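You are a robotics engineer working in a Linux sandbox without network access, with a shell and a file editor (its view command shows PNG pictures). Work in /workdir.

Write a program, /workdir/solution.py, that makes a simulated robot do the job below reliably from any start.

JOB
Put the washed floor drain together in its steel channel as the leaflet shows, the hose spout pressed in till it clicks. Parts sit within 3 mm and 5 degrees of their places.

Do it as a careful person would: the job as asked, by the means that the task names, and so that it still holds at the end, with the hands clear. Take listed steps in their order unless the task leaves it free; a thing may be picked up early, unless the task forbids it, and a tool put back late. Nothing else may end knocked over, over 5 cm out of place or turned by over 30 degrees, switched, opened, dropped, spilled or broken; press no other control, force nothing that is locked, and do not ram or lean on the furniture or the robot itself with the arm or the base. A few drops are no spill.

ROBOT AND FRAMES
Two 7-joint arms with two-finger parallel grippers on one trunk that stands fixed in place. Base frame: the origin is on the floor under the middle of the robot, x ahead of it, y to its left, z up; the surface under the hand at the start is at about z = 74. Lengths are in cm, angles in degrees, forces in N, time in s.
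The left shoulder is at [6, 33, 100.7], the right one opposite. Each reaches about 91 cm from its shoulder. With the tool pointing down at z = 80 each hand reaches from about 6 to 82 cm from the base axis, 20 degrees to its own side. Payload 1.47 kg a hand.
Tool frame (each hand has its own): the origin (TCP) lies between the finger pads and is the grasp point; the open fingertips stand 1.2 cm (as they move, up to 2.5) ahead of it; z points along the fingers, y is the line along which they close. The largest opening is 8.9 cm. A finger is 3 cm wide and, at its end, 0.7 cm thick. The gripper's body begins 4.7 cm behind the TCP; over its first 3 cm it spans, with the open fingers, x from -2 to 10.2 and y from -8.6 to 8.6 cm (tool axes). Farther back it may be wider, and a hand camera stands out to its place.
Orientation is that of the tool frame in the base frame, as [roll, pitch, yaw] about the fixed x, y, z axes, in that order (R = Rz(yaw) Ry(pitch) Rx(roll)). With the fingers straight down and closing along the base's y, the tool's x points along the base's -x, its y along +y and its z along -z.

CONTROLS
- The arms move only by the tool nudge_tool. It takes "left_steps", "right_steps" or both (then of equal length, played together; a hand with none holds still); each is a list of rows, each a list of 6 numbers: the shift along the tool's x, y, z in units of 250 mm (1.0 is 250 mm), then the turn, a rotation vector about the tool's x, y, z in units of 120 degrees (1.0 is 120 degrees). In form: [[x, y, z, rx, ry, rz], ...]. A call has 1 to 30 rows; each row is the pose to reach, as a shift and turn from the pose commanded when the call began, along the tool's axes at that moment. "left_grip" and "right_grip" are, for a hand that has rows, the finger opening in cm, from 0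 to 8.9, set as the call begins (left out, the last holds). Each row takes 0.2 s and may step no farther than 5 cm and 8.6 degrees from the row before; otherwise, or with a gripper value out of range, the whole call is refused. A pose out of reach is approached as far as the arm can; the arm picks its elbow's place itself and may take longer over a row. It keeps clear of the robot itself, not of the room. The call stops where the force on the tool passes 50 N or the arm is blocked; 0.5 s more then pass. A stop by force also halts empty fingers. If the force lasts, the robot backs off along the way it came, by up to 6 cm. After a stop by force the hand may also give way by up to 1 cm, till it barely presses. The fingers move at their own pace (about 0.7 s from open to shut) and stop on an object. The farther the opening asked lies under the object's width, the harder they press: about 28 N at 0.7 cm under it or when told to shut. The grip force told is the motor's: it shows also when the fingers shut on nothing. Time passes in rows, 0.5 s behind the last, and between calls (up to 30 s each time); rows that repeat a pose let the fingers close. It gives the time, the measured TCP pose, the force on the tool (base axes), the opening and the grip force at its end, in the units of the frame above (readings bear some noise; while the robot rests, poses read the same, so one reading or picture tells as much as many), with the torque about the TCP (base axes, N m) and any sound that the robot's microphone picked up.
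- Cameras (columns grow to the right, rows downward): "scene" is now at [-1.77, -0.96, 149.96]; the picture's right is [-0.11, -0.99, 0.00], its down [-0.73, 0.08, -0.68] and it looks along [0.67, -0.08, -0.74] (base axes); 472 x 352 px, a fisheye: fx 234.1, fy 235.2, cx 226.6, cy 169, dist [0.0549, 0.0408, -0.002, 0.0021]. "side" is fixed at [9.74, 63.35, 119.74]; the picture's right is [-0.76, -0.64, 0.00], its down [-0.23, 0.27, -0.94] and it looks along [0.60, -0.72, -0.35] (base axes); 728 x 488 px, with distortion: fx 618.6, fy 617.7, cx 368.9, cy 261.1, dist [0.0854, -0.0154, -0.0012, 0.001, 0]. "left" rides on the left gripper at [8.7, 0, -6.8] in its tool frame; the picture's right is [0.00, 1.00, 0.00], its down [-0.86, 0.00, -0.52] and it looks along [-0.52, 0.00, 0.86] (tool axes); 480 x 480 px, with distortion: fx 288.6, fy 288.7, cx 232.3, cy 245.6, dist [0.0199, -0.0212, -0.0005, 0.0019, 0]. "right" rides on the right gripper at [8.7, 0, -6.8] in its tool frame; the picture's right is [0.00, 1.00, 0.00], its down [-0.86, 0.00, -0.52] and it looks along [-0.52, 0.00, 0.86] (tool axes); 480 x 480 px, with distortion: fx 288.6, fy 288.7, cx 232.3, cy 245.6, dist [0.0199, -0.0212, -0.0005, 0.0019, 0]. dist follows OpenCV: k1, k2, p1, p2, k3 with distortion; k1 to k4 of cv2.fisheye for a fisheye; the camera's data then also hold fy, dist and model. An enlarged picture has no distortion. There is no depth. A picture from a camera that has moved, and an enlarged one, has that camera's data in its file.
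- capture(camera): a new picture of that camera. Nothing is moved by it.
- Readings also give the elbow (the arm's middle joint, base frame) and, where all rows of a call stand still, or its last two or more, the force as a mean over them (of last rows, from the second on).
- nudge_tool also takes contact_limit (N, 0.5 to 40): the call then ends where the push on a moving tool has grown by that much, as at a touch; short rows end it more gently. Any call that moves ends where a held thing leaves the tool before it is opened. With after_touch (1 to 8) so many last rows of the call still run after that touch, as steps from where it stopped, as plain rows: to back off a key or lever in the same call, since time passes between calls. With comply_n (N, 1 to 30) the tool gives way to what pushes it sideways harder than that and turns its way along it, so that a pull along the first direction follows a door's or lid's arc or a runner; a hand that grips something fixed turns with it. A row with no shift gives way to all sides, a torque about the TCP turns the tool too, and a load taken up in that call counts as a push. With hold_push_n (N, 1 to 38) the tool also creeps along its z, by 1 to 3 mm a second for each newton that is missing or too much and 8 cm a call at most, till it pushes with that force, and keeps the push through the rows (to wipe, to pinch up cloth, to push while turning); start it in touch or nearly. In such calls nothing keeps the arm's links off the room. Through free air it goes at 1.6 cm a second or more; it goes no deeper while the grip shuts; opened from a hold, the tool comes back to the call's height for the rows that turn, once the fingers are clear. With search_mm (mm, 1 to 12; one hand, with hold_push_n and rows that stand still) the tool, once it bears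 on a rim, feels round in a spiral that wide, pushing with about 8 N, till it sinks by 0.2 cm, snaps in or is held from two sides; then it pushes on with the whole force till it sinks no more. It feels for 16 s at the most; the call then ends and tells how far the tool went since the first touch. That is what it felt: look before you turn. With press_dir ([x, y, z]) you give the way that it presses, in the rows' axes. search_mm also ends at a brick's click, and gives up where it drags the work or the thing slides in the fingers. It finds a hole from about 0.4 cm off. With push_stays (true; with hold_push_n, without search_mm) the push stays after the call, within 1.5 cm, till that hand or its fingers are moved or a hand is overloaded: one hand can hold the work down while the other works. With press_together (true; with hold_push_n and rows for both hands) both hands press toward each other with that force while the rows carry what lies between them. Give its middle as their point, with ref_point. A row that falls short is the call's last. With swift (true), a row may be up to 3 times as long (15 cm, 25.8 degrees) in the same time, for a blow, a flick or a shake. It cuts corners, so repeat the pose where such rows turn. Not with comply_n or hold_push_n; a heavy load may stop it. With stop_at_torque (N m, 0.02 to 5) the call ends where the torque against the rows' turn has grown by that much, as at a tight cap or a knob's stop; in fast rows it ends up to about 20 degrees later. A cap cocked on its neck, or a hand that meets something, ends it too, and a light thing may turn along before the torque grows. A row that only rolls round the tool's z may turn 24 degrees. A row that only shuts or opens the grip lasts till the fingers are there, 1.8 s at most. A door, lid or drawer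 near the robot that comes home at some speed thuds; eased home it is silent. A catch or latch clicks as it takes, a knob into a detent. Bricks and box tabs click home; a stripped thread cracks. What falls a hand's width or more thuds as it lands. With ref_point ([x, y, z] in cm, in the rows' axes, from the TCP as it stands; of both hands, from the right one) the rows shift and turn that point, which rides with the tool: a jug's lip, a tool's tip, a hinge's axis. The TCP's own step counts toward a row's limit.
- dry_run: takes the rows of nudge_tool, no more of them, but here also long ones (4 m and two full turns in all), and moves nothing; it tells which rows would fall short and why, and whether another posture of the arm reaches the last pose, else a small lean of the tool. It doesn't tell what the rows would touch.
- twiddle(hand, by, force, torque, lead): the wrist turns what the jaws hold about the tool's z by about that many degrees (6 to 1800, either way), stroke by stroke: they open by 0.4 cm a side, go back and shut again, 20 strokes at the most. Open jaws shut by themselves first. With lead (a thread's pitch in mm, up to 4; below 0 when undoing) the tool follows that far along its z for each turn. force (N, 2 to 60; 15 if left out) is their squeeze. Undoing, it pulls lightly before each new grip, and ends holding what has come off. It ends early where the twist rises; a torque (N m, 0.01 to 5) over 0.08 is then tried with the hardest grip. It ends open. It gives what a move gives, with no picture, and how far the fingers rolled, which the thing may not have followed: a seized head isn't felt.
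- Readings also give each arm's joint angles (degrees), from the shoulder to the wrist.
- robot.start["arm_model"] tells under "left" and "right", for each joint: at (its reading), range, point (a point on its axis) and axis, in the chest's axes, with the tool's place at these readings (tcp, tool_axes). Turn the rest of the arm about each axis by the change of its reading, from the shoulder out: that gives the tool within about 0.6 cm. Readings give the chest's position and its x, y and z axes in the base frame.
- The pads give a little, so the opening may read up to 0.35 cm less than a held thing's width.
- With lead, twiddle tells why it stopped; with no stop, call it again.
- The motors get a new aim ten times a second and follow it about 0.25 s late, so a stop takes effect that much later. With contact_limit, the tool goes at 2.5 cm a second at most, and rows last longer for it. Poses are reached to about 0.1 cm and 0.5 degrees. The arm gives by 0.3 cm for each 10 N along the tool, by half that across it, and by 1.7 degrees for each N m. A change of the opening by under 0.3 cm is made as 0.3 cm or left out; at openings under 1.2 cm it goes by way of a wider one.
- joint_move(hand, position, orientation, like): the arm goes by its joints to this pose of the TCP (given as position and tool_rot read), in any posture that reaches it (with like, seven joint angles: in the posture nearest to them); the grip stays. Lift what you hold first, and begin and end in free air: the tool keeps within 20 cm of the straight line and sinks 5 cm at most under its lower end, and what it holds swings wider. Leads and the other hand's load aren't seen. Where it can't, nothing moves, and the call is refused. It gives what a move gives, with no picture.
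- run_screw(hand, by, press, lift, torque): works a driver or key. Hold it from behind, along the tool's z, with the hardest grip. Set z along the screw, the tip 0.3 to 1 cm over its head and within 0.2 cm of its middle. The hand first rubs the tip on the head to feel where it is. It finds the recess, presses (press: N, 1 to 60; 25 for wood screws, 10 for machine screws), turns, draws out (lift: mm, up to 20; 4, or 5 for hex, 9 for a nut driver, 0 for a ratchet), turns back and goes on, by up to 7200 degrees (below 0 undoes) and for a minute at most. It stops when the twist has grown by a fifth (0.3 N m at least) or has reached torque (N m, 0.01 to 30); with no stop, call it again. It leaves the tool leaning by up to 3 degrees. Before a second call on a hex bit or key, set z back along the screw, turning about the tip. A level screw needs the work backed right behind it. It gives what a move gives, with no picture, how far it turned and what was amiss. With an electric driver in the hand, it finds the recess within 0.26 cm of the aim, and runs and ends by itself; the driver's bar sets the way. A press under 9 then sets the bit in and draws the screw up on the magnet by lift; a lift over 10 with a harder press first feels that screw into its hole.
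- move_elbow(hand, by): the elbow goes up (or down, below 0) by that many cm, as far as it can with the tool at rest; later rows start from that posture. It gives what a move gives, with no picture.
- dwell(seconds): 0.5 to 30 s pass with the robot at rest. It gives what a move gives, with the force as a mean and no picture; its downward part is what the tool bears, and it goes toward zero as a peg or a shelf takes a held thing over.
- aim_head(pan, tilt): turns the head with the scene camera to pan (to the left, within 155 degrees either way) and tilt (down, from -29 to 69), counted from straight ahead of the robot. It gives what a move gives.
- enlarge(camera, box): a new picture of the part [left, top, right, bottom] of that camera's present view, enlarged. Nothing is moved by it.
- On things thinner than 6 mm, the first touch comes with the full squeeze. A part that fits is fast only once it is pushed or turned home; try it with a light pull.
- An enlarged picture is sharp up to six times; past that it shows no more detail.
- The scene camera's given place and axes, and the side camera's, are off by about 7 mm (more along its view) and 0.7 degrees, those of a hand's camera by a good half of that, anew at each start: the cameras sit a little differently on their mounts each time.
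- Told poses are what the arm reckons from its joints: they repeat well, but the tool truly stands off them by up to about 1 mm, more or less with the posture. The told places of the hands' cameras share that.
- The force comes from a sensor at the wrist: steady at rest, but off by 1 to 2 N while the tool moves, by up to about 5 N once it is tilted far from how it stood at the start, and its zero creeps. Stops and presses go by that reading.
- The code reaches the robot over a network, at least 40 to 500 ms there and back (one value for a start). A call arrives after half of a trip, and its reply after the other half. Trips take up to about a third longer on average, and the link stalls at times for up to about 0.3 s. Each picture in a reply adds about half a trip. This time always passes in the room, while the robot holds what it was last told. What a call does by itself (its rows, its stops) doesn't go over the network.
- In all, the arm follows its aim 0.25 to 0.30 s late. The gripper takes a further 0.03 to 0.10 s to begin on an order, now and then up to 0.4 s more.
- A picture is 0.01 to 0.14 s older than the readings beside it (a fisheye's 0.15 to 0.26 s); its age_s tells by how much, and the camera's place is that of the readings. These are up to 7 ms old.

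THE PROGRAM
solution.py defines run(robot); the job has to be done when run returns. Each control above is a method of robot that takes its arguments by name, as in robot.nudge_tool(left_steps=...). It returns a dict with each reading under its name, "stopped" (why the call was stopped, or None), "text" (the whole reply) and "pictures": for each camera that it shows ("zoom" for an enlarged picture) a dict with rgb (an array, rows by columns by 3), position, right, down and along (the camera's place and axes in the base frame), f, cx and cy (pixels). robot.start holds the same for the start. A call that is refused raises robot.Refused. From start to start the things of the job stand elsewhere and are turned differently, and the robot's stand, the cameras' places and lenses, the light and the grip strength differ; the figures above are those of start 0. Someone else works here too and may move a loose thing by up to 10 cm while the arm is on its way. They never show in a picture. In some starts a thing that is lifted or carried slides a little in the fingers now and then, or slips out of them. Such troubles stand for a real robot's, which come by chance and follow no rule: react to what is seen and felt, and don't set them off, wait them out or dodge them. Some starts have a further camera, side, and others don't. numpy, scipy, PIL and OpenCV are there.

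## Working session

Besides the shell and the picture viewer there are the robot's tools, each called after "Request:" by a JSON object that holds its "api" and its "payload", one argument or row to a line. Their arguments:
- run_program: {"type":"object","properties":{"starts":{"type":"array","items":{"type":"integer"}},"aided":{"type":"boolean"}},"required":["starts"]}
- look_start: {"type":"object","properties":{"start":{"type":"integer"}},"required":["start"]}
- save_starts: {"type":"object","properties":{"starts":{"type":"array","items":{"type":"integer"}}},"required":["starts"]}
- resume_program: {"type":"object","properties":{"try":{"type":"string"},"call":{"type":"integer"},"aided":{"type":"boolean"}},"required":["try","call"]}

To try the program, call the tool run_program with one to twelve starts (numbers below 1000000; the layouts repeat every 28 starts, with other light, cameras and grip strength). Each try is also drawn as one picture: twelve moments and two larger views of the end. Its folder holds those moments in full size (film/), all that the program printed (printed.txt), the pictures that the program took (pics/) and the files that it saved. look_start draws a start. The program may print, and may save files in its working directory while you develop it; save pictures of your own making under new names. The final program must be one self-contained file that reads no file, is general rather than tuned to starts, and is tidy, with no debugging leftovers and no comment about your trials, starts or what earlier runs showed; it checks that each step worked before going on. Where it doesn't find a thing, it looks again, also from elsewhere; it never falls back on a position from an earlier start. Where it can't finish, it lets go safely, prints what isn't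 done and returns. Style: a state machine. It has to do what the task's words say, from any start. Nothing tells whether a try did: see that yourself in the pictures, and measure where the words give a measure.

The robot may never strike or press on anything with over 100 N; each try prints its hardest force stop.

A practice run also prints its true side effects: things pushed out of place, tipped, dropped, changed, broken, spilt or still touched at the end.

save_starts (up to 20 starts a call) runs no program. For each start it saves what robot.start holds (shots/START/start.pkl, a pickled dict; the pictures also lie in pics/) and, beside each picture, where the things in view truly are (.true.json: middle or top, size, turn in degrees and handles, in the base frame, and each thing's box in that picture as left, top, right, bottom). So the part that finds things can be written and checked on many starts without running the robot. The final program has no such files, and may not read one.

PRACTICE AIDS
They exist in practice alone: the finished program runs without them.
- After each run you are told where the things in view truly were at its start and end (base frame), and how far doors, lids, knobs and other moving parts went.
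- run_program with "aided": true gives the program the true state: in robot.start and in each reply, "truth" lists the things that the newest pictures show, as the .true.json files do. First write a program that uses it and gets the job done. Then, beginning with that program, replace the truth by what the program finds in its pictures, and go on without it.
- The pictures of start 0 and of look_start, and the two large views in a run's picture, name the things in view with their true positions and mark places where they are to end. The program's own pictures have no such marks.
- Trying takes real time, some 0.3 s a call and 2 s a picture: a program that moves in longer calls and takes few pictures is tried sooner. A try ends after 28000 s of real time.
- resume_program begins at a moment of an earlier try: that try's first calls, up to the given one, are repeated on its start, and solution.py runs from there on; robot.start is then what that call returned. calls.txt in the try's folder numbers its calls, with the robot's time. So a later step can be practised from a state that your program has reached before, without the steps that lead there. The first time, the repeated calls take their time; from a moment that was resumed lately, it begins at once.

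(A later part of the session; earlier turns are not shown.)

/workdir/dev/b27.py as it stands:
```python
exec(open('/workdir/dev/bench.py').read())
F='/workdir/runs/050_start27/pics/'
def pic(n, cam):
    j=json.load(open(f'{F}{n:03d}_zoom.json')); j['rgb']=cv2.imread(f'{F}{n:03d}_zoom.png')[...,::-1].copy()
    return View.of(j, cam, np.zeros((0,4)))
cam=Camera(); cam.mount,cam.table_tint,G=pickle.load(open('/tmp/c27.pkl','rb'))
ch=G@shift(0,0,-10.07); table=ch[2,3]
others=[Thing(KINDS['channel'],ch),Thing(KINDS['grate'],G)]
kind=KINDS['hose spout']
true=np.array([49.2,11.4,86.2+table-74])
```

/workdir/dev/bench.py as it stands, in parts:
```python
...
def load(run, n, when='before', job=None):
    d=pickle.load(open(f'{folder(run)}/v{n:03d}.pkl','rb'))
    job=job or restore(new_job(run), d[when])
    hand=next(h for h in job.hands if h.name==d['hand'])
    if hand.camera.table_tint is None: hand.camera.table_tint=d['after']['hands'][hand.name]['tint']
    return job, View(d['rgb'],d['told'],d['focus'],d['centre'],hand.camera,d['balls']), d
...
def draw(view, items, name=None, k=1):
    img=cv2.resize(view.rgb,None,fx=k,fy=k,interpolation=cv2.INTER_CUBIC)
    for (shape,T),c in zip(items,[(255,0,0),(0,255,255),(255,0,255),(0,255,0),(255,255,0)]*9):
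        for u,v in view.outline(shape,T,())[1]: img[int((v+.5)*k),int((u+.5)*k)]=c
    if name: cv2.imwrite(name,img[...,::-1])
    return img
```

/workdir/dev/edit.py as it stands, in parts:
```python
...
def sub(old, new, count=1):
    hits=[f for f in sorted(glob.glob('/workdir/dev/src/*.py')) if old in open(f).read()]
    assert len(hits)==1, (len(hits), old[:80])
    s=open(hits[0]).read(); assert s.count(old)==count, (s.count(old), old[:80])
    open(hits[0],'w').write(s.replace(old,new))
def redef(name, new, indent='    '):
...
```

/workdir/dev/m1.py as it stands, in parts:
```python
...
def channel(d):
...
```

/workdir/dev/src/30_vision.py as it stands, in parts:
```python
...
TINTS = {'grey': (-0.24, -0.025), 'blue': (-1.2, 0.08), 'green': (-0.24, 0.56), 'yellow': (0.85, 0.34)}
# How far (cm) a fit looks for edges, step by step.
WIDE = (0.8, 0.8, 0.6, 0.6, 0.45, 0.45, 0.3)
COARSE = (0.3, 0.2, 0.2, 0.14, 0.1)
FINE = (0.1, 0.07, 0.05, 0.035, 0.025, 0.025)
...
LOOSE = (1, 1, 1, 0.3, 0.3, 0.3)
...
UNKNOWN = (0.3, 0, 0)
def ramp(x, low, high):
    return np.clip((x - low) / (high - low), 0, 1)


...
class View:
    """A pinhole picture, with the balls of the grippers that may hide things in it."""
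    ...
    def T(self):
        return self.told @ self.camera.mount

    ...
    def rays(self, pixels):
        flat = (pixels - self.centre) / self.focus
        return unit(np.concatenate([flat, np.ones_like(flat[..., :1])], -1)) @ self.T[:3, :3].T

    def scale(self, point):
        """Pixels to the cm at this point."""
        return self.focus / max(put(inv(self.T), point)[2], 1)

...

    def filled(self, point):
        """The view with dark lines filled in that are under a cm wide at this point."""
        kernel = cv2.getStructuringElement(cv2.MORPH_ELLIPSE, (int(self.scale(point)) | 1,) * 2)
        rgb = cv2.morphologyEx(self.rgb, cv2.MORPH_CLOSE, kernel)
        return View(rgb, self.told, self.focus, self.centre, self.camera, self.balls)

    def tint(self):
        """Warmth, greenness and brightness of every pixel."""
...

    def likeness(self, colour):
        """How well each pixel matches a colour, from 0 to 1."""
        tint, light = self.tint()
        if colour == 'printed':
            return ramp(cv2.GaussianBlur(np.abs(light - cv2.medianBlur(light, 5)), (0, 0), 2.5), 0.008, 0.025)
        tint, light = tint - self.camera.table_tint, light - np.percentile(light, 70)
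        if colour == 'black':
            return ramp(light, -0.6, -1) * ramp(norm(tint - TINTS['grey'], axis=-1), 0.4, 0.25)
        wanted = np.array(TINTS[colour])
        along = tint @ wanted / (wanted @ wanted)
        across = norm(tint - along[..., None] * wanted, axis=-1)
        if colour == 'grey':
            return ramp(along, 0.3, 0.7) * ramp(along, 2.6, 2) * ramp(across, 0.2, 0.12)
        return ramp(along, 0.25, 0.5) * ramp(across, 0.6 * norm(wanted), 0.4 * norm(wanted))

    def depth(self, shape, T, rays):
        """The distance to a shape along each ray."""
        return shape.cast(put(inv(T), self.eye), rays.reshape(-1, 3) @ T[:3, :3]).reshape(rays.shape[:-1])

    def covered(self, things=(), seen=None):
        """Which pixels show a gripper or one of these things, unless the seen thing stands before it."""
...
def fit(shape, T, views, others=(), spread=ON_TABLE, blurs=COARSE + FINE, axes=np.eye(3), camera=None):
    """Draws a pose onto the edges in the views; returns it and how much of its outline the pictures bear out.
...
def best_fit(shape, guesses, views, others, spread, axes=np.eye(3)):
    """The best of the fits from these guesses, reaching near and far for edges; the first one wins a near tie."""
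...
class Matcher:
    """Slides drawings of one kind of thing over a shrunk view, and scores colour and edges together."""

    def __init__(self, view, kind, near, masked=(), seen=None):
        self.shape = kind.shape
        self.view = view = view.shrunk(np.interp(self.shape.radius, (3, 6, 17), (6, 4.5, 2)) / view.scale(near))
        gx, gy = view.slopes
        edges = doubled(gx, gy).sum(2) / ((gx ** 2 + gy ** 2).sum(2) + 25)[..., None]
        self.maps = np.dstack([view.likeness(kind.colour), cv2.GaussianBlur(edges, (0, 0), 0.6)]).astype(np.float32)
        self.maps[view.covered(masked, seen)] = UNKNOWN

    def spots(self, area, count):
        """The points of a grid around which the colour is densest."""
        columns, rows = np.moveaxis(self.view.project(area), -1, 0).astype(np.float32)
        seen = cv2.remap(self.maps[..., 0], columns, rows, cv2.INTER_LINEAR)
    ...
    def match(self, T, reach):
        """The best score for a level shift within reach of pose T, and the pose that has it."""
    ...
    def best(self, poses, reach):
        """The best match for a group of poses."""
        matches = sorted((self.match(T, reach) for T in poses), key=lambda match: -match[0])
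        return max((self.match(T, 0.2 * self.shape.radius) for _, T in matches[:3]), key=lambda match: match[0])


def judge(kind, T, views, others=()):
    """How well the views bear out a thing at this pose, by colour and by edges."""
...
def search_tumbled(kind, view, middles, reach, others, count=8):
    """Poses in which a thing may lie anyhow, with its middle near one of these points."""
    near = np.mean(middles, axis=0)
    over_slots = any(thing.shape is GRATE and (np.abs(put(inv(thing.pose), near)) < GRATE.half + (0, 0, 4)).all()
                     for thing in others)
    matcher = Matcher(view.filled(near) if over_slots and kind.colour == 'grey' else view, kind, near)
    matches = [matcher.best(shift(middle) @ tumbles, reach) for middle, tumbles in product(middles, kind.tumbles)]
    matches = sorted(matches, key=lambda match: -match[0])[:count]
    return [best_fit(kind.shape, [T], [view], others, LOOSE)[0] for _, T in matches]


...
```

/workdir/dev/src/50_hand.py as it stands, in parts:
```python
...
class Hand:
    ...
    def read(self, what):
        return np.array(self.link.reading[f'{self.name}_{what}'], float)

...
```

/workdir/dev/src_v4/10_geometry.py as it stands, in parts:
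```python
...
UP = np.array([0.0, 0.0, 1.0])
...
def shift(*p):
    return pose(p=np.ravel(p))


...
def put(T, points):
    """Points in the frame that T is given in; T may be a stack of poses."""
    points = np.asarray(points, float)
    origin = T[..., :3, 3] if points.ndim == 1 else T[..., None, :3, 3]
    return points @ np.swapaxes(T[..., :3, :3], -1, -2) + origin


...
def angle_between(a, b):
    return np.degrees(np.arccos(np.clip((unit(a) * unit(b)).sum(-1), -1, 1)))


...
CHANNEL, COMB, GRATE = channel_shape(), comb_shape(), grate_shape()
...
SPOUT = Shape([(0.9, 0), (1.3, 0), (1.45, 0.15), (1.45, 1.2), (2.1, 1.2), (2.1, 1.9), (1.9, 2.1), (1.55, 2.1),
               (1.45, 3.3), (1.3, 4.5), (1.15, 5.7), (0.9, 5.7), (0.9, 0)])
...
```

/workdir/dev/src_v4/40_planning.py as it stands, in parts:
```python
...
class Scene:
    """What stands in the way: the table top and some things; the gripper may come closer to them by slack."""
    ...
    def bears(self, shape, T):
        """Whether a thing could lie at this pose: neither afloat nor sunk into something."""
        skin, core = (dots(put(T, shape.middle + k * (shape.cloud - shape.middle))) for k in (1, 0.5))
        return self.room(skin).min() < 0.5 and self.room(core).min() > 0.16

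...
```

```bash
cd /workdir && for r in 12:396,425 13:328,362 37:477,506; do echo == ${r%%:*}; sed -n "${r##*:}p" runs/048_start${r%%:*}/log.txt | cut -c1-200; done; grep -n "DROP dip" -A32 runs/048_start38/log.txt | cut -c1-200
```

```text
== 12
  TROUBLE the dip tube has slipped out of the fingers
RECOVER dip tube real 590 call 319
  c320 nudge l n10 t769 [ 47.45 -13.64 100.83] F [-0.4 -1.  -0.9] w 4.19 0.1 q [ 73  30 -13  80 -40  76 104] 
    v88 0.26 0.47 0.47 J0.99 J1.83 J1.83 0.47 
  c322 nudge l n8 t773 [ 55.47  -4.72 101.56] F [-0.5 -0.4 -0.1] w 4.19 0.1 q [ 55  33 -15  66 -13  83 118] 
  c323 nudge l n8 t776 [ 60.79   2.3  105.  ] F [-0.2 -0.3  0.3] w 4.19 0.0 q [ 38  36 -16  54   9  91 130] 
    v89 0.32 0.50 J1.51 J1.84 0.50 0.52 
FIND dip tube real 598 call 324
SEARCH dip tube real 598 call 324
  c325 nudge l n7 t781 [63.69  0.09 89.79] F [-0.2 -0.3  0.3] w 4.19 0.2 q [ 36  44 -10  66   7  71 101] 
    v90 0.00 0.00 0.00 0.34 J0.00 J0.00 J0.00 J0.00 
SEARCH dip tube real 604 call 326
  c327 nudge l n8 t785 [54.84 -1.56 97.59] F [-0.2 -0.6 -0.3] w 4.19 0.0 q [ 56  16 -14 102 -29  52  94] 
  c328 nudge l n8 t788 [ 45.25  -4.92 100.86] F [-0.2 -0.8 -0.4] w 4.19 0.1 q [ 63  -2  -9 124 -57  43  92] 
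    v91 0.48 0.50 0.34 0.34 0.34 0.42 0.42 0.35 0.35 0.36 0.40 0.26 0.40 0.25 
  c330 nudge l n10 t796 [ 55.26   3.58 100.75] F [-0.3 -0.4 -0.1] w 4.19 0.1 q [ 49  11 -16 101  -9  58  93] 
  c331 nudge l n10 t799 [ 62.68   6.13 105.85] F [0.2 0.3 1.1] w 4.19 0.0 q [ 27  23 -16  79  36  75  95] 
    v92 J1.92 J0.84 J1.26 J1.06 J0.86 J0.85 J1.25 J0.81 J0.82 J1.05 J0.78 J1.05 J0.77 J1.91 
FIND dip tube real 628 call 332
  c333 nudge l n10 t810 [57.21  6.09 96.21] F [-0.3 -0.4 -0.2] w 4.19 0.1 q [ 54  14 -22 106 -18  52  97] 
  c334 nudge l n10 t813 [47.58 -4.56 93.41] F [-0.3 -0.6  0. ] w 4.19 0.0 q [ 67   7 -17 125 -66  34 102] 
    v93 0.60 0.57 0.24 0.26 0.22 0.61 J2.11 J2.12 J1.16 J1.45 J1.17 J2.11 
  c336 nudge l n8 t818 [60.02 -1.9  95.04] F [-0.5 -0.6 -0.5] w 4.19 0.1 q [ 56  29 -18  88 -23  57 101] 
  c337 nudge l n8 t820 [63.16 -2.49 92.95] F [-0.2 -0.1  0.3] w 4.19 0.1 q [ 38  46 -11  57   8  78 104] 
    v94 0.60 0.60 0.60 0.21 J2.06 J2.05 J2.05 J1.10 
CHECK dip tube real 642 call 338
  c339 nudge l n8 t825 [58.27 -0.66 94.66] F [-0.8 -0.8 -0.7] w 4.19 0.1 q [ 58  22 -19 100 -32  49  99] 
  c340 nudge l n8 t827 [47.73 -4.53 93.51] F [-0.3 -0.4 -0.1] w 4.19 0.1 q [ 68   7 -19 125 -66  34 102] 
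    v95  
  c342 nudge l n10 t830 [61.46 -5.31 95.63] F [-0.5 -0.7 -0.3] w 4.19 0.1 q [ 47  36  -6  73 -26  66   6] 
== 13
  TROUBLE the dip tube has slipped out of the fingers
RECOVER dip tube real 516 call 265
  c266 nudge l n12 t614 [ 55.6    1.26 107.9 ] F [ 0.4 -0.3 -0.3] w 4.16 0.0 q [30 24 -4 68 17 89 85] 
    v72 0.30 0.29 0.49 J1.41 J1.11 J1.88 0.49 
  c268 nudge l n11 t619 [ 53.27  -1.58 107.18] F [ 0.1 -0.5  0.3] w 4.16 0.1 q [31 24  5 68  2 89 26] 
  c269 nudge l n11 t622 [ 51.17  -4.43 107.18] F [ 0.4 -0.4  0.3] w 4.16 0.0 q [ 35  25  11  67 -11  90 -33] 
  c270 nudge l n11 t624 [ 49.33  -7.09 107.88] F [ 0.2 -0.9 -0.1] w 4.16 0.0 q [ 36  26  19  66 -23  92 -82] 
    v73 0.29 0.50 0.50 J0.96 J2.04 J2.04 0.50 0.53 
FIND dip tube real 527 call 271
SEARCH dip tube real 527 call 271
  c272 nudge l n11 t631 [ 54.85  -1.64 101.8 ] F [ 0.5 -1.   0. ] w 4.16 0.1 q [ 30  28   9  70  -8  85 -27] 
  c273 nudge l n11 t634 [59.95  4.68 96.66] F [ 0.4 -0.6  0.1] w 4.16 0.0 q [26 32  0 72  7 80 24] 
  c274 nudge l n11 t637 [64.04 11.37 93.03] F [ 0.4 -0.9  0.1] w 4.16 0.1 q [21 35 -9 75 20 76 68] 
    v74 0.10 J0.69 0.16 0.00 0.11 0.00 J0.69 J0.53 J0.00 J0.56 J0.00 
SEARCH dip tube real 535 call 275
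  c276 nudge l n11 t642 [59.6   4.23 97.32] F [ 0.4 -0.6 -0.1] w 4.16 0.1 q [25 31  1 73  5 80 20] 
  c277 nudge l n11 t645 [ 54.39  -2.21 102.33] F [ 0.6 -0.5 -0.8] w 4.16 0.1 q [ 30  28  12  70 -11  85 -33] 
  c278 nudge l n11 t648 [ 49.3   -7.18 107.9 ] F [ 0.6 -0.4  0. ] w 4.16 0.2 q [ 35  27  21  65 -24  92 -81] 
    v75 0.32 0.37 0.37 0.37 0.60 0.33 0.33 0.37 0.61 0.61 0.33 0.33 0.23 0.38 
  c280 nudge l n11 t655 [ 51.37  -3.83 106.82] F [ 0.7 -0.9  0.1] w 4.16 0.1 q [ 33  25  12  67  -9  90 -21] 
  c281 nudge l n11 t658 [ 53.57  -0.96 106.93] F [ 0.5 -0.5 -0.3] w 4.16 0.1 q [33 25  0 66  7 91 38] 
  c282 nudge l n10 t661 [ 55.68   1.15 107.89] F [ 0.6 -0.7 -0.2] w 4.16 0.0 q [31 25 -7 67 18 90 84] 
    v76 J1.32 J1.32 J0.66 J1.81 J0.93 J0.94 J0.66 J1.82 J1.82 J0.67 J0.66 J1.12 J0.83 J0.67 
FIND dip tube real 557 call 283
  c284 nudge l n7 t670 [ 56.23  -1.32 101.13] F [ 0.4 -0.4 -0.1] w 4.16 0.1 q [33 28 -2 72  7 81 48] 
  c285 nudge l n7 t672 [56.06 -3.43 96.63] F [ 0.5 -0.6 -0.2] w 4.16 0.0 q [34 30  3 77 -1 73 22] 
    v77 0.12 0.57 0.14 0.54 0.21 0.57 J0.80 J1.58 J0.84 J1.61 J0.97 J1.59 
  c287 nudge l n8 t676 [54.52 -4.31 96.74] F [ 0.7 -0.7 -0.2] w 4.16 0.1 q [ 30  29  11  79  -6  73 -23] 
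  c288 nudge l n8 t678 [53.21 -5.05 96.8 ] F [ 0.7 -0.5 -0.4] w 4.16 0.1 q [ 26  28  18  81  -9  73 -61] 
    v78 0.58 0.57 0.57 0.15 J1.70 J1.70 J1.70 J0.69 
PLAN dip tube real 568 call 289
  -> PICK left cost 3.34 grip [-1.6   0.    5.82] lean 30 w 5.2
PICK dip tube real 575 call 289
  c290 nudge l n13 t689 [52.08 -2.86 91.03] F [ 0.7 -0.8 -0.4] w 6.97 0.0 q [ 38  14   9 121 -77  38 -48] 
    v79 0.64 
== 37
  TROUBLE the dip tube has slipped out of the fingers
RECOVER dip tube real 866 call 393
  c394 nudge l n6 t1041 [ 60.57  15.49 104.95] F [ 0.  -0.4  0.8] w 4.16 0.0 q [11 20  9 78 -3 82 20] 
    v110 0.32 0.21 0.46 J1.76 J0.95 J1.92 0.46 
  c396 nudge l n8 t1045 [ 56.79   8.71 108.68] F [ 0.1 -0.7  0.7] w 4.16 0.1 q [ 12  19  18  74  -6  88 -21] 
  c397 nudge l n8 t1048 [ 52.93   3.98 111.57] F [-0.1 -0.6  0.6] w 4.16 0.2 q [ 14  19  24  70  -8  93 -54] 
    v111 0.35 0.53 0.53 J1.87 J2.19 J2.19 0.53 0.51 
FIND dip tube real 877 call 398
SEARCH dip tube real 877 call 398
  c399 nudge l n12 t1055 [59.04 13.97 98.85] F [-0.3 -0.8  1. ] w 4.16 0.0 q [10 18 11 90 -4 72  7] 
  c400 nudge l n11 t1058 [59.63 25.01 89.72] F [ 0.3 -0.8  1. ] w 4.16 0.1 q [  9  18   0 106   0  56  53] 
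    v112 0.00 0.00 0.00 0.00 J0.00 J0.00 J0.00 J0.00 
SEARCH dip tube real 887 call 401
  c402 nudge l n8 t1063 [60.24 16.79 97.64] F [ 0.5 -0.8  0.7] w 4.16 0.0 q [10 18  8 92 -3 70 15] 
  c403 nudge l n8 t1066 [ 58.28  10.18 104.79] F [ 0.1 -0.5  0.7] w 4.16 0.0 q [ 11  20  16  79  -5  82 -18] 
    v113 0.38 0.31 0.37 0.34 0.24 0.26 0.32 0.26 0.25 0.27 0.31 0.52 0.34 0.33 
  c405 nudge l n11 t1074 [ 56.28  19.33 108.53] F [ 0.2 -0.6  0.6] w 4.16 0.0 q [11  9  6 86 -2 85 42] 
  c406 nudge l n11 t1077 [ 53.14  27.12 111.7 ] F [ 0.1 -0.8  0.7] w 4.16 0.0 q [ 8  0  0 92  0 88 97] 
    v114 J0.90 J0.89 J0.72 J0.88 J0.69 J0.76 J0.69 J0.72 J0.72 J1.04 J1.52 J0.59 J0.82 J0.86 
FIND dip tube real 909 call 407
  c408 nudge l n6 t1087 [54.95 24.06 97.44] F [ 0.3 -0.6  0.8] w 4.16 0.0 q [ 10   5   1 109   0  66 130] 
    v115 0.60 0.31 0.23 0.30 0.25 0.60 J1.83 J1.55 J1.44 J1.47 J1.55 J1.83 
  c410 nudge l n10 t1092 [56.89 23.3  97.47] F [ 0.  -0.6  0.8] w 4.16 0.0 q [  7   9   4 105   0  66  70] 
  c411 nudge l n9 t1095 [58.13 22.69 97.54] F [ 0.3 -0.6  0.6] w 4.16 0.1 q [  5  12   7 102  -2  67  28] 
    v116 0.62 0.62 0.22 0.28 J1.77 J1.77 J0.97 J1.42 
PLAN dip tube real 922 call 412
  -> PICK left cost 0.35 grip [0.   0.   5.98] lean 0 w 5.2
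PICK dip tube real 923 call 412
  c413 nudge l n7 t1100 [56.09 22.16 92.73] F [ 0.3 -0.6  0.6] w 6.97 0.0 q [  3  10  10 111  -2  59  -5] 
    v117 0.66 
284:  DROP dip tube [-0.13 -0.05 15.11]
285-  c227 nudge l n4 t598 [49.18 10.69 92.44] F [-0.2 -0.1 -0.8] w 7.08 0.1 q [  2   6  26 117  -3  57  16]  heard: thud
286-  c228 nudge l n4 t600 [49.18 10.69 92.44] F [-0.3  0.  -0.5] w 4.2 0.1 q [  2   6  26 117  -3  58  16] 
287-  TROUBLE the dip tube has slipped out of the fingers
288-RECOVER dip tube real 475 call 228
289-  c229 nudge l n8 t603 [ 50.45  13.71 100.17] F [-0.1  0.  -0.6] w 4.2 0.0 q [  0   2  21 109   6  69  54] 
290-  c230 nudge l n8 t605 [ 50.11  15.66 107.91] F [-0.1 -0.1 -0.6] w 4.2 0.0 q [ -3  -1  17 101  16  81  86] 
291-    v68 0.55 0.37 0.55 J2.11 J1.73 J2.11 0.55 
292-  c232 nudge l n13 t612 [ 50.49  10.85 107.76] F [-0.2 -0.3 -0.7] w 4.2 0.0 q [ 4 10 24 86  0 90 23] 
293-  c233 nudge l n13 t615 [ 50.2    5.85 107.93] F [-0.4  0.1 -0.7] w 4.2 0.1 q [ 10  23  36  71 -21 103 -32] 
294-    v69 0.41 0.37 0.55 J1.74 J1.48 J2.00 0.55 0.58 
295-FIND dip tube real 485 call 234
296-SEARCH dip tube real 485 call 234
297-  c235 nudge l n7 t622 [52.67 -2.83 93.01] F [-0.5 -0.1 -0.7] w 4.2 0.0 q [ 20  40  33  70 -27  90 -22] 
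298-  c236 move_ l n0 t623 [52.7  -2.85 93.09] F [-0.8 -0.4 -0.5] w 4.2 0.0 q [ 26  38  23  70 -21  88 -26] 
299-    v70 0.00 0.00 0.00 0.00 J0.00 J0.00 J0.00 J0.00 
300-SEARCH dip tube real 491 call 237
301-  c238 nudge l n9 t628 [ 58.34   6.93 103.58] F [-0.3 -0.4 -0.8] w 4.2 0.0 q [ 19  29  14  66 -10  92  12] 
302-  c239 nudge l n8 t631 [ 60.04  13.77 111.66] F [-0.3 -0.4 -0.3] w 4.2 0.0 q [14 23  8 62 -3 95 36] 
303-    v71 0.38 0.28 0.33 0.38 0.44 0.30 0.30 0.36 0.36 0.44 0.38 0.35 0.26 0.38 
304-  c241 nudge l n10 t639 [ 53.82   8.3  109.29] F [-0.5 -0.1  0.2] w 4.2 0.0 q [ 18  19  17  72 -12  96 -12] 
305-  c242 nudge l n9 t642 [ 48.84   5.64 107.91] F [-0.2 -0.3 -0.2] w 4.2 0.1 q [ 20  15  23  80 -17  96 -48] 
306-    v72 J0.77 J0.92 J1.11 J1.00 J0.75 J0.75 J0.85 J0.84 J0.96 J0.89 J0.86 J0.59 J0.96 J1.80 
307-FIND dip tube real 512 call 243
308-  c244 nudge l n8 t653 [50.66  7.19 98.95] F [-0.2 -0.3 -0.5] w 4.2 0.2 q [17 12 17 98 -9 75 -5] 
309-  c245 nudge l n8 t656 [51.16 10.77 93.03] F [ 0.  -0.1 -0.4] w 4.2 0.2 q [ 15   8  12 113  -2  58  28] 
310-    v73 0.66 0.56 0.24 0.28 0.22 0.66 J2.01 J2.01 J1.21 J1.08 J1.29 J2.01 
311-  c247 nudge l n10 t661 [49.62  9.47 93.02] F [-0.3 -0.2 -0.4] w 4.2 0.0 q [ 12   7  17 115  -2  58 -31] 
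312-  c248 nudge l n9 t664 [48.51  8.63 92.94] F [-0.1 -0.2 -0.5] w 4.2 0.1 q [ 11   6  20 116  -3  58 -73] 
313-    v74 0.54 0.54 0.54 0.17 J2.02 J2.02 J2.02 J1.06 
314-CHECK dip tube real 526 call 249
315-  c250 nudge l n9 t670 [47.32  9.49 93.04] F [-0.1 -0.3 -0.5] w 4.2 0.0 q [   8    4   22  119   -1   58 -119] 
316-    v75  
```

```bash
cd /workdir && cat > /tmp/t31.py <<'EOF'
exec(open('/workdir/dev/bench.py').read())
out=[]
for run,ns in (('048_start13',(75,77)),('048_start37',(113,114,115))):
    for n in ns:
        job,v,d=load(run,n)
        tint,light=v.tint(); rays=v.rays(np.stack(np.meshgrid(*[np.arange(k) for k in v.size]),-1))
        g=np.isfinite(v.depth(CHANNEL,job.channel.pose,rays))&(v.likeness('grey')>0.5)
        ref=np.median(tint[g],0); print(run,n,ref-v.camera.table_tint)
        dd=cv2.GaussianBlur(tint-ref,(0,0),1.5)
        out.append(np.vstack([v.rgb,np.repeat(np.clip(128-dd[...,:1]*900,0,255).astype(np.uint8),3,2)]))
cv2.imwrite('/tmp/o.png',cv2.resize(np.hstack(out)[...,::-1],None,fx=.8,fy=.8,interpolation=cv2.INTER_AREA))
EOF
python /tmp/t31.py
```

```text
048_start13 75 [-0.25 -0.02]
048_start13 77 [-0.27 -0.05]
048_start37 113 [-0.24 -0.03]
048_start37 114 [-0.25 -0.02]
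048_start37 115 [-0.24 -0.02]
```

View /tmp/o.png

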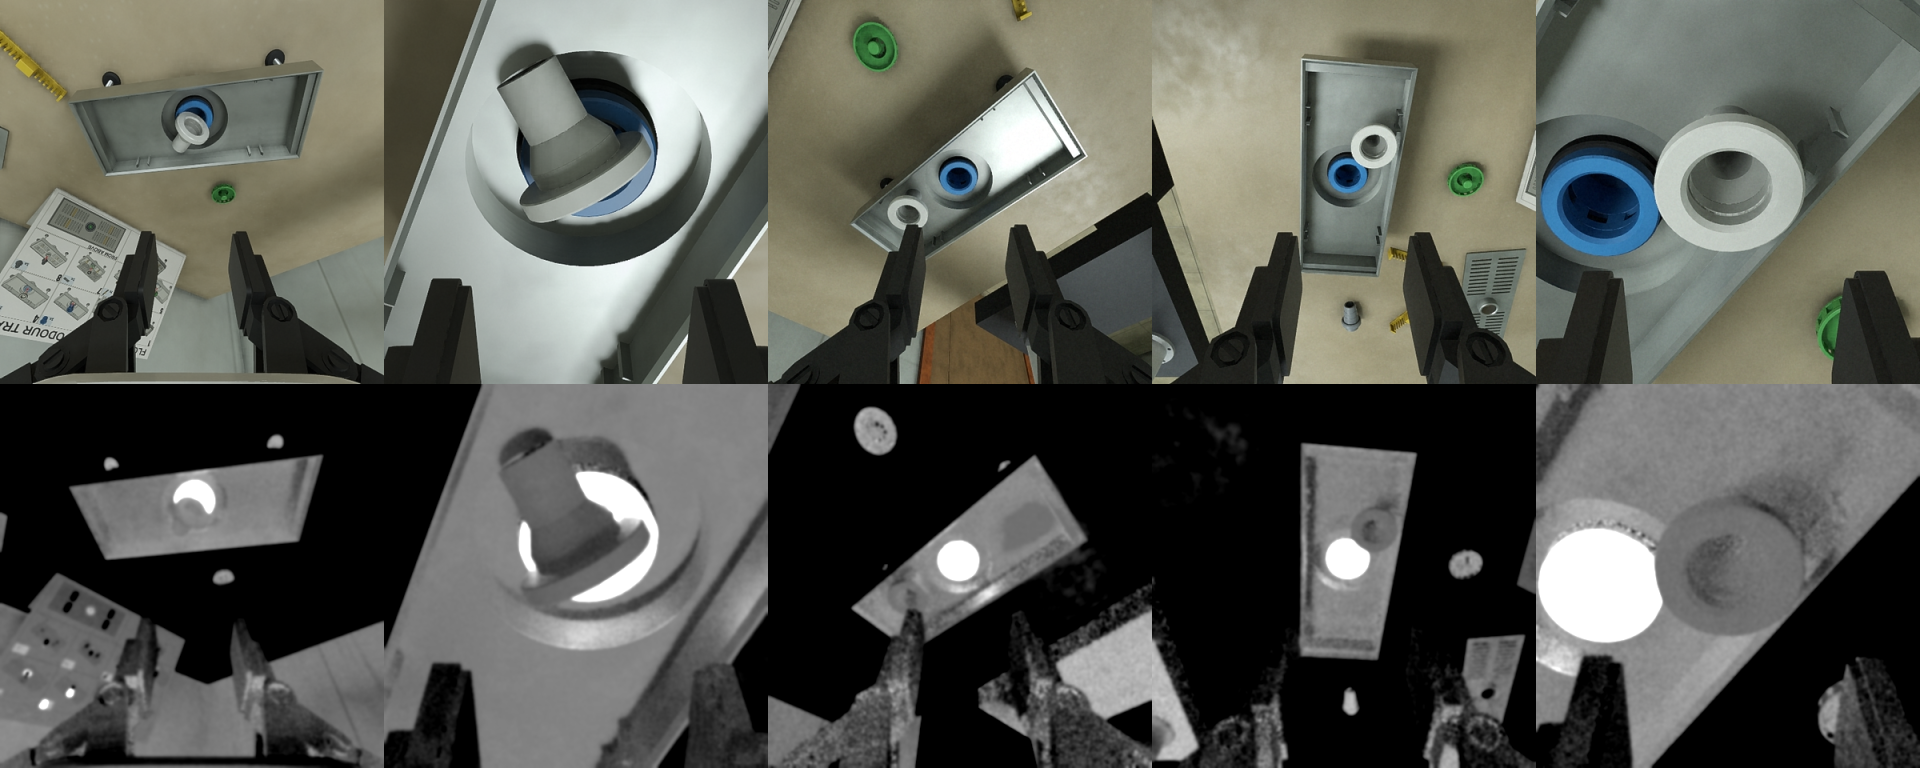

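```bash
cd /workdir && cp -r dev/src dev/src_v5 && cat dev/edit.py && python - <<'EOF'
exec(open('/workdir/dev/edit.py').read())
sub('''    def filled(self, point):
        """The view with dark lines filled in that are under a cm wide at this point."""
        kernel = cv2.getStructuringElement(cv2.MORPH_ELLIPSE, (int(self.scale(point)) | 1,) * 2)
        rgb = cv2.morphologyEx(self.rgb, cv2.MORPH_CLOSE, kernel)
        return View(rgb, self.told, self.focus, self.centre, self.camera, self.balls)

''','')
sub('''    def depth(self, shape, T, rays):''','''    def unlike(self, steel):
        """How surely each pixel shows something else than this steel thing: it lies beside it, or is bluer."""
        warmth, inside = self.tint()[0][..., 0], self.covered([steel]) & ~self.covered()
        return np.where(inside, ramp(np.median(warmth[inside]) - warmth, 0.015, 0.045), 1) if inside.any() else 1

    def depth(self, shape, T, rays):''')
sub('''    """Slides drawings of one kind of thing over a shrunk view, and scores colour and edges together."""

    def __init__(self, view, kind, near, masked=(), seen=None):''','''    """Slides drawings of one kind of thing over a shrunk view, and scores colour and edges together.

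    What the other things cover counts as unknown, unless the thing may lie among them or is seen before them.
    """

    def __init__(self, view, kind, near, others, seen=None, among=False):''')
sub('''        self.maps[view.covered(masked, seen)] = UNKNOWN''','''        for thing in others:
            if self.shape is SPOUT and thing.shape is GRATE:
                self.maps[..., 0] *= view.unlike(thing)
        self.maps[view.covered(() if among else others, seen)] = UNKNOWN''')
sub('''    near = np.mean(middles, axis=0)
    over_slots = any(thing.shape is GRATE and (np.abs(put(inv(thing.pose), near)) < GRATE.half + (0, 0, 4)).all()
                     for thing in others)
    matcher = Matcher(view.filled(near) if over_slots and kind.colour == 'grey' else view, kind, near)
''','''    matcher = Matcher(view, kind, np.mean(middles, axis=0), others, among=True)
''')
EOF
cat > /tmp/t32.py <<'EOF'
exec(open('/workdir/dev/b27.py').read())
T27=pickle.load(open('/tmp/T27.pkl','rb')); T37=pickle.load(open('/tmp/T37.pkl','rb'))
def score(T,views,others,table):
    absurd=len(views)>1 and not Scene(table,others).bears(kind.shape,T)
    return judge(kind,T,views,others)+0.3-0.6*absurd
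def report(name,poses,views,others,table,Tt):
    r=sorted([(score(T,views,others,table),norm(put(T,SPOUT.middle)-put(Tt,SPOUT.middle)),angle_between(T[:3,2],Tt[:3,2])) for T in poses],reverse=True)
    false=[x for x in r if x[1]>0.5 or x[2]>10]
    print(name,'true %.2f'%score(Tt,views,others,table),'best %.2f d%.1f a%.0f'%r[0],'false %.2f d%.1f a%.0f'%(false[0] if false else (0,0,0)),flush=True)
def drain(name,views,others,ch,Tt):
    poses=search_tumbled(kind,views[0],put(ch,[(x,0,13) for x in (-11,-4,4,11)]),5,others,16)
    poses=[best_fit(kind.shape,[T],views,others,LOOSE)[0] for T in (*poses,*(ch@kind.seats))]
    report(name,poses,views,others,ch[2,3],Tt)
def close(name,v,others,ch,Tt):
    poses=search_tumbled(kind,v,[put(Tt,SPOUT.middle)+(0.5,-0.7,0.5)],3,others,5)
    report(name,poses,[v],others,ch[2,3],Tt)
if sys.argv[1]=='a':
    for a,b in ((581,585),(590,593),(623,620),(598,590)): drain((a,b),[pic(a,cam),pic(b,cam)],others,ch,T27)
    for n in (596,711,842,844,880,741): close(n,pic(n,cam),others,ch,T27)
else:
    job,v0,d=load('048_start37',251); p=job.parts[-1]; oth=job.others(p)
    V=lambda n: load('048_start37',n,job=job)[1]
    for a,b in ((251,252),(252,251),(254,255),(262,263),(263,262)): drain((a,b),[V(a),V(b)],oth,job.channel.pose,T37)
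EOF
(python /tmp/t32.py a > /tmp/a.txt 2>&1 & python /tmp/t32.py b > /tmp/b.txt 2>&1; wait); cat /tmp/a.txt /tmp/b.txt
```

```text
import glob
def sub(old, new, count=1):
    hits=[f for f in sorted(glob.glob('/workdir/dev/src/*.py')) if old in open(f).read()]
    assert len(hits)==1, (len(hits), old[:80])
    s=open(hits[0]).read(); assert s.count(old)==count, (s.count(old), old[:80])
    open(hits[0],'w').write(s.replace(old,new))
def redef(name, new, indent='    '):
    import re
    for f in sorted(glob.glob('/workdir/dev/src/*.py')):
        s=open(f).read()
        m=list(re.finditer(r'^%sdef %s\(.*?(?=^\n*(?:%s)?\S(?<![ ]))'%(indent,name,indent) ,s,re.S|re.M))
        lines=s.split('\n'); at=[i for i,l in enumerate(lines) if l.startswith(f'{indent}def {name}(')]
        if len(at)==1:
            i=at[0]; j=i+1
            while j<len(lines) and (not lines[j].strip() or lines[j].startswith(indent+' ')): j+=1
            while not lines[j-1].strip(): j-=1
            open(f,'w').write('\n'.join(lines[:i]+(new.strip('\n').split('\n') if new.strip() else [])+lines[j:])); return
        assert not at, name
    raise KeyError(name)
(581, 585) true 2.01 best 2.02 d0.1 a1 false 1.34 d20.6 a106
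(590, 593) true 1.87 best 1.89 d0.0 a1 false 1.58 d0.7 a13
(623, 620) true 1.71 best 1.32 d1.7 a109 false 1.32 d1.7 a109
(598, 590) true 1.37 best 1.79 d8.3 a88 false 1.79 d8.3 a88
596 true 1.94 best 1.98 d0.1 a0 false 1.52 d0.3 a177
711 true 1.41 best 1.31 d1.3 a95 false 1.31 d1.3 a95
842 true 2.12 best 2.17 d0.1 a1 false 1.63 d0.7 a17
844 true 2.25 best 2.23 d0.1 a1 false 1.91 d0.6 a21
880 true 2.20 best 2.19 d0.1 a1 false 1.70 d1.2 a8
741 true 1.66 best 1.45 d3.1 a67 false 1.45 d3.1 a67
(251, 252) true 2.08 best 2.11 d0.0 a1 false 1.55 d0.9 a13
(252, 251) true 2.08 best 2.11 d0.1 a1 false 1.48 d0.2 a176
(254, 255) true 1.96 best 1.97 d0.0 a0 false 1.36 d1.5 a75
(262, 263) true 1.87 best 1.88 d0.0 a1 false 1.64 d0.8 a4
(263, 262) true 1.87 best 1.90 d0.0 a1 false 1.35 d0.2 a176
```

```bash
cd /workdir && cat > /tmp/t33.py <<'EOF'
exec(open('/workdir/dev/b27.py').read())
T27=pickle.load(open('/tmp/T27.pkl','rb'))
out=[]
for n in (598,623,711,741,590):
    v=pic(n,cam); m=Matcher(v,kind,put(T27,SPOUT.middle),others,among=True)
    L=cv2.resize(m.maps[...,0],(480,480),interpolation=cv2.INTER_NEAREST)
    out.append(np.vstack([draw(v,[(SPOUT,T27)]),np.repeat((L[...,None]*255).astype(np.uint8),3,2)]))
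    print(n,m.match(T27,0.5)[0],fit(SPOUT,T27,[v],others,LOOSE,FINE)[1])
cv2.imwrite('/tmp/o.png',cv2.resize(np.hstack(out)[...,::-1],None,fx=.8,fy=.8,interpolation=cv2.INTER_AREA))
EOF
python /tmp/t33.py
```

```text
598 0.6532642841339111 0.23470424223457223
623 0.7019860148429871 0.2848899647671663
711 0.776140570640564 0.44371782841665974
741 0.8823733925819397 0.48102826682185296
590 0.9023839831352234 0.3591600612215078
```

View /tmp/o.png

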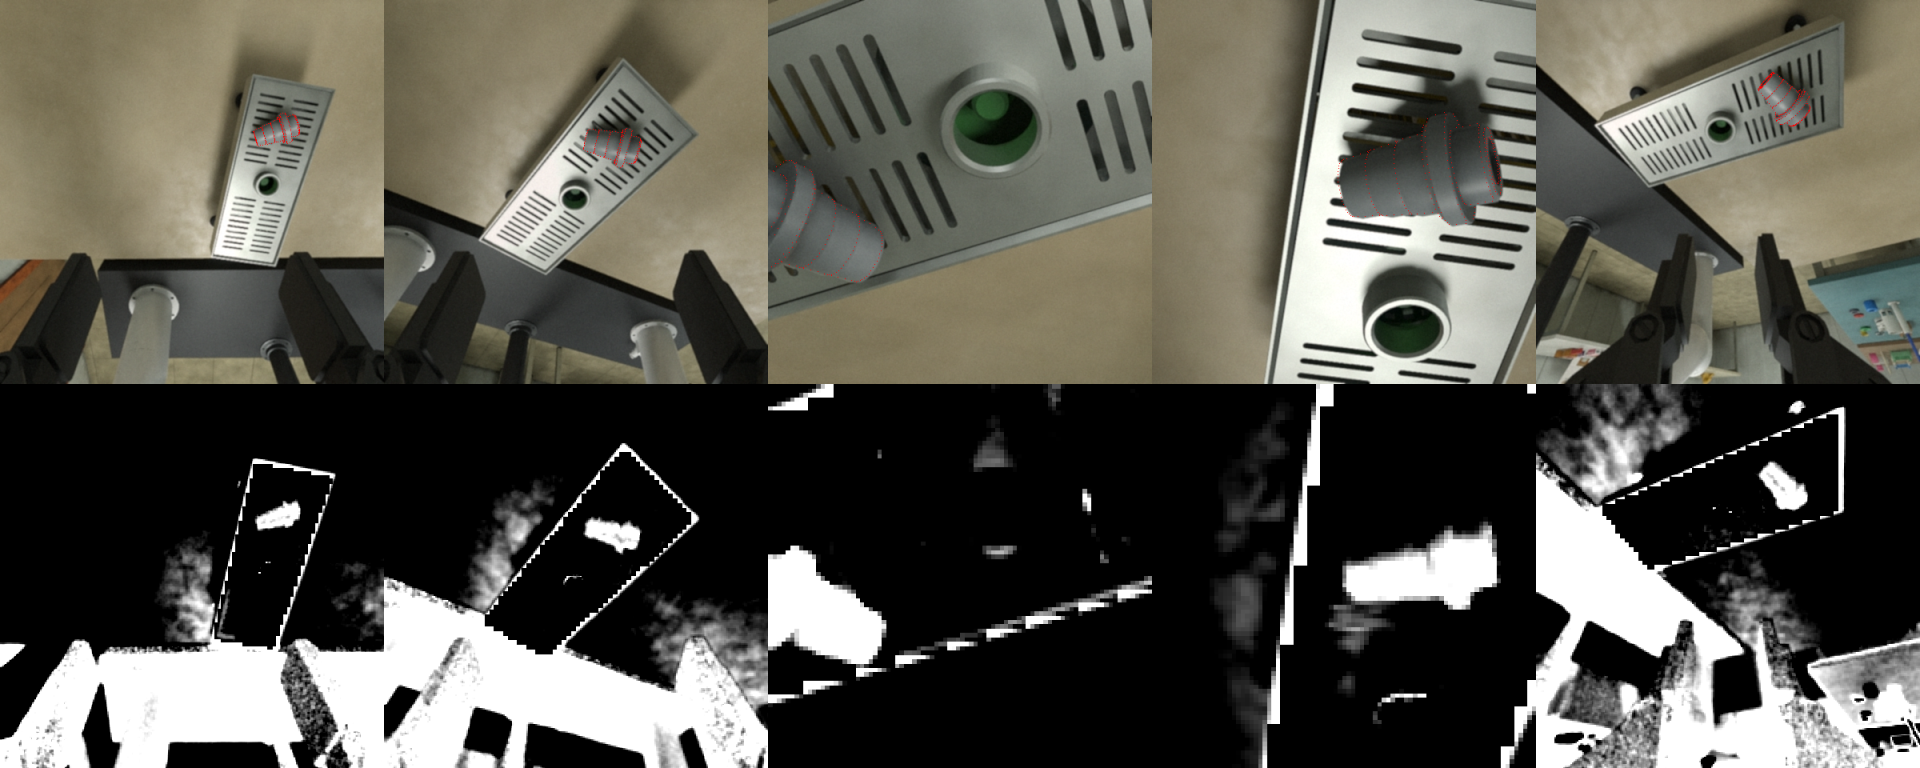

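```bash
cd /workdir && python - <<'EOF'
exec(open('/workdir/dev/edit.py').read())
redef('unlike','')
sub('''    def likeness(self, colour):
        """How well each pixel matches a colour, from 0 to 1."""''','''    def likeness(self, colour, steel=()):
        """How well each pixel matches a colour, from 0 to 1; before these steel things, a grey has to be bluer."""''')
sub('''            return ramp(along, 0.3, 0.7) * ramp(along, 2.6, 2) * ramp(across, 0.2, 0.12)
''','''            grey = ramp(along, 0.3, 0.7) * ramp(along, 2.6, 2) * ramp(across, 0.2, 0.12)
            before = self.covered(steel) & ~self.covered() & (grey > 0.5)
            if before.any():
                grey[before] = ramp(tint[before, 0] - max(np.median(tint[before, 0]), BLUEST_STEEL), -0.01, -0.04)
            return grey
''')
sub('''# How far (cm) a fit looks for edges''','''BLUEST_STEEL = -0.275
# How far (cm) a fit looks for edges''')
sub('''        self.maps = np.dstack([view.likeness(kind.colour), cv2.GaussianBlur(edges, (0, 0), 0.6)]).astype(np.float32)
        for thing in others:
            if self.shape is SPOUT and thing.shape is GRATE:
                self.maps[..., 0] *= view.unlike(thing)
''','''        steel = [thing for thing in others if self.shape is SPOUT and thing.shape in (CHANNEL, GRATE)]
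        self.maps = np.dstack([view.likeness(kind.colour, steel), cv2.GaussianBlur(edges, (0, 0), 0.6)]).astype('f')
''')
EOF
cat > /tmp/t34.py <<'EOF'
exec(open('/workdir/dev/b27.py').read())
Tt=pickle.load(open('/tmp/T27.pkl','rb')); mid=put(Tt,SPOUT.middle)
def d(T): return 'd%.1f a%.0f'%(norm(put(T,SPOUT.middle)-mid),angle_between(T[:3,2],Tt[:3,2]))
for n,middles,reach in ((741,[mid+(0.5,-0.7,0.5)],3),(623,put(ch,[(x,0,13) for x in (-11,-4,4,11)]),5),(598,put(ch,[(x,0,13) for x in (-11,-4,4,11)]),5)):
    v=pic(n,cam); m=Matcher(v,kind,np.mean(middles,0),others,among=True)
    ms=sorted([m.best(shift(p)@t,reach) for p,t in product(middles,kind.tumbles)],key=lambda x:-x[0])[:8]
    print(n,'true match',m.match(Tt,.5)[0])
    for s,T in ms:
        a=fit(SPOUT,T,[v],others,LOOSE,COARSE+FINE); b=fit(SPOUT,T,[v],others,LOOSE,WIDE+COARSE+FINE)
        print('  %.2f'%s,d(T),'| near',d(a[0]),'%.2f J%.2f'%(a[1],judge(kind,a[0],[v],others)),'| wide',d(b[0]),'%.2f J%.2f'%(b[1],judge(kind,b[0],[v],others)))
vs=[pic(598,cam),pic(590,cam)]
T=best_fit(SPOUT,[ch@kind.seats[0]],vs,others,LOOSE)[0]
print(d(T),put(inv(ch)@T,SPOUT.middle),[judge(kind,T,[v],others) for v in vs],[fit(SPOUT,T,[v],others,LOOSE,FINE)[1] for v in vs])
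EOF
python /tmp/t34.py
```

```text
741 true match 0.8636159300804138
  0.88 d1.8 a107 | near d1.7 a102 0.13 J0.95 | wide d2.2 a103 0.17 J1.04
  0.87 d2.0 a108 | near d1.7 a110 0.17 J1.10 | wide d1.6 a107 0.14 J0.95
  0.75 d1.7 a110 | near d1.7 a104 0.16 J0.86 | wide d1.7 a107 0.15 J0.88
  0.72 d2.5 a65 | near d3.1 a67 0.33 J1.16 | wide d3.7 a66 0.17 J0.36
  0.71 d0.6 a156 | near d0.4 a152 0.13 J0.87 | wide d0.5 a153 0.17 J0.89
  0.63 d2.7 a103 | near d2.4 a94 0.19 J0.98 | wide d2.9 a101 0.17 J0.81
  0.62 d1.8 a91 | near d1.5 a88 0.15 J0.73 | wide d2.5 a82 0.15 J0.75
  0.59 d2.3 a100 | near d2.2 a100 0.14 J0.75 | wide d1.9 a97 0.14 J0.75
623 true match 0.7479302287101746
  1.03 d6.8 a76 | near d7.5 a81 0.34 J1.49 | wide d7.5 a82 0.35 J1.52
  1.02 d6.9 a76 | near d7.5 a81 0.34 J1.49 | wide d7.6 a82 0.35 J1.52
  0.97 d6.3 a77 | near d6.6 a77 0.31 J1.27 | wide d6.8 a87 0.36 J1.38
  0.95 d7.5 a92 | near d7.4 a97 0.37 J1.41 | wide d7.4 a97 0.36 J1.42
  0.95 d7.6 a92 | near d7.4 a97 0.36 J1.37 | wide d7.4 a97 0.36 J1.41
  0.94 d2.6 a65 | near d2.6 a67 0.33 J1.10 | wide d3.6 a70 0.30 J0.96
  0.94 d7.1 a100 | near d7.4 a96 0.36 J1.29 | wide d7.4 a96 0.37 J1.29
  0.93 d6.2 a77 | near d6.5 a75 0.30 J1.21 | wide d6.8 a86 0.35 J1.37
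598 true match 0.6809470057487488
  1.05 d7.6 a90 | near d7.7 a91 0.41 J1.50 | wide d7.6 a88 0.37 J1.39
  1.04 d7.5 a90 | near d7.6 a87 0.39 J1.42 | wide d7.6 a87 0.38 J1.39
  1.01 d7.2 a93 | near d7.5 a92 0.38 J1.37 | wide d7.5 a92 0.38 J1.37
  1.01 d7.1 a77 | near d7.2 a86 0.40 J1.47 | wide d7.0 a83 0.35 J1.41
  1.00 d7.2 a77 | near d7.1 a85 0.40 J1.46 | wide d7.0 a83 0.35 J1.40
  0.99 d7.3 a93 | near d7.5 a92 0.38 J1.37 | wide d7.5 a92 0.38 J1.37
  0.93 d8.5 a82 | near d8.4 a85 0.37 J1.32 | wide d8.6 a81 0.27 J1.02
  0.91 d20.2 a108 | near d19.9 a107 0.51 J1.33 | wide d20.0 a101 0.50 J1.37
d8.5 a102 [ 0.04  0.22 14.22] [np.float64(0.5916024708987278), np.float64(0.5785856593233575)] [np.float64(0.20801198127279702), np.float64(0.1966048229319085)]
```

```bash
cd /workdir && cat > /tmp/t35.py <<'EOF'
exec(open('/workdir/dev/b27.py').read())
Tt=pickle.load(open('/tmp/T27.pkl','rb')); mid=put(Tt,SPOUT.middle)
def d(T): return 'd%.1f a%.0f tilt %.0f'%(norm(put(T,SPOUT.middle)-mid),angle_between(T[:3,2],Tt[:3,2]),angle_between(T[:3,2],UP))
v=pic(741,cam); m=Matcher(v,kind,mid,others,among=True)
ms=[m.best(shift(mid+(0.5,-0.7,0.5))@t,3) for t in kind.tumbles]
for s,T in ms: print('%.2f'%s,d(T))
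ms.sort(key=lambda x:-x[0])
L=cv2.resize(m.maps,(480,480),interpolation=cv2.INTER_NEAREST)
cv2.imwrite('/tmp/o.png',np.hstack([draw(v,[(SPOUT,ms[0][1])]),draw(v,[(SPOUT,ms[3][1])]),np.repeat((L[...,:1]*255).astype(np.uint8),3,2),np.dstack([128+127*L[...,1],128+127*L[...,2],128+0*L[...,0]]).astype(np.uint8)])[...,::-1])
EOF
python /tmp/t35.py
```

```text
0.37 d2.6 a103 tilt 0
0.62 d2.2 a100 tilt 18
0.64 d2.8 a103 tilt 36
0.73 d2.9 a96 tilt 54
0.71 d3.4 a84 tilt 72
0.74 d1.7 a110 tilt 90
0.89 d1.8 a107 tilt 108
0.90 d0.8 a108 tilt 126
0.65 d1.5 a101 tilt 144
0.53 d1.3 a84 tilt 162
0.48 d1.6 a77 tilt 180
```

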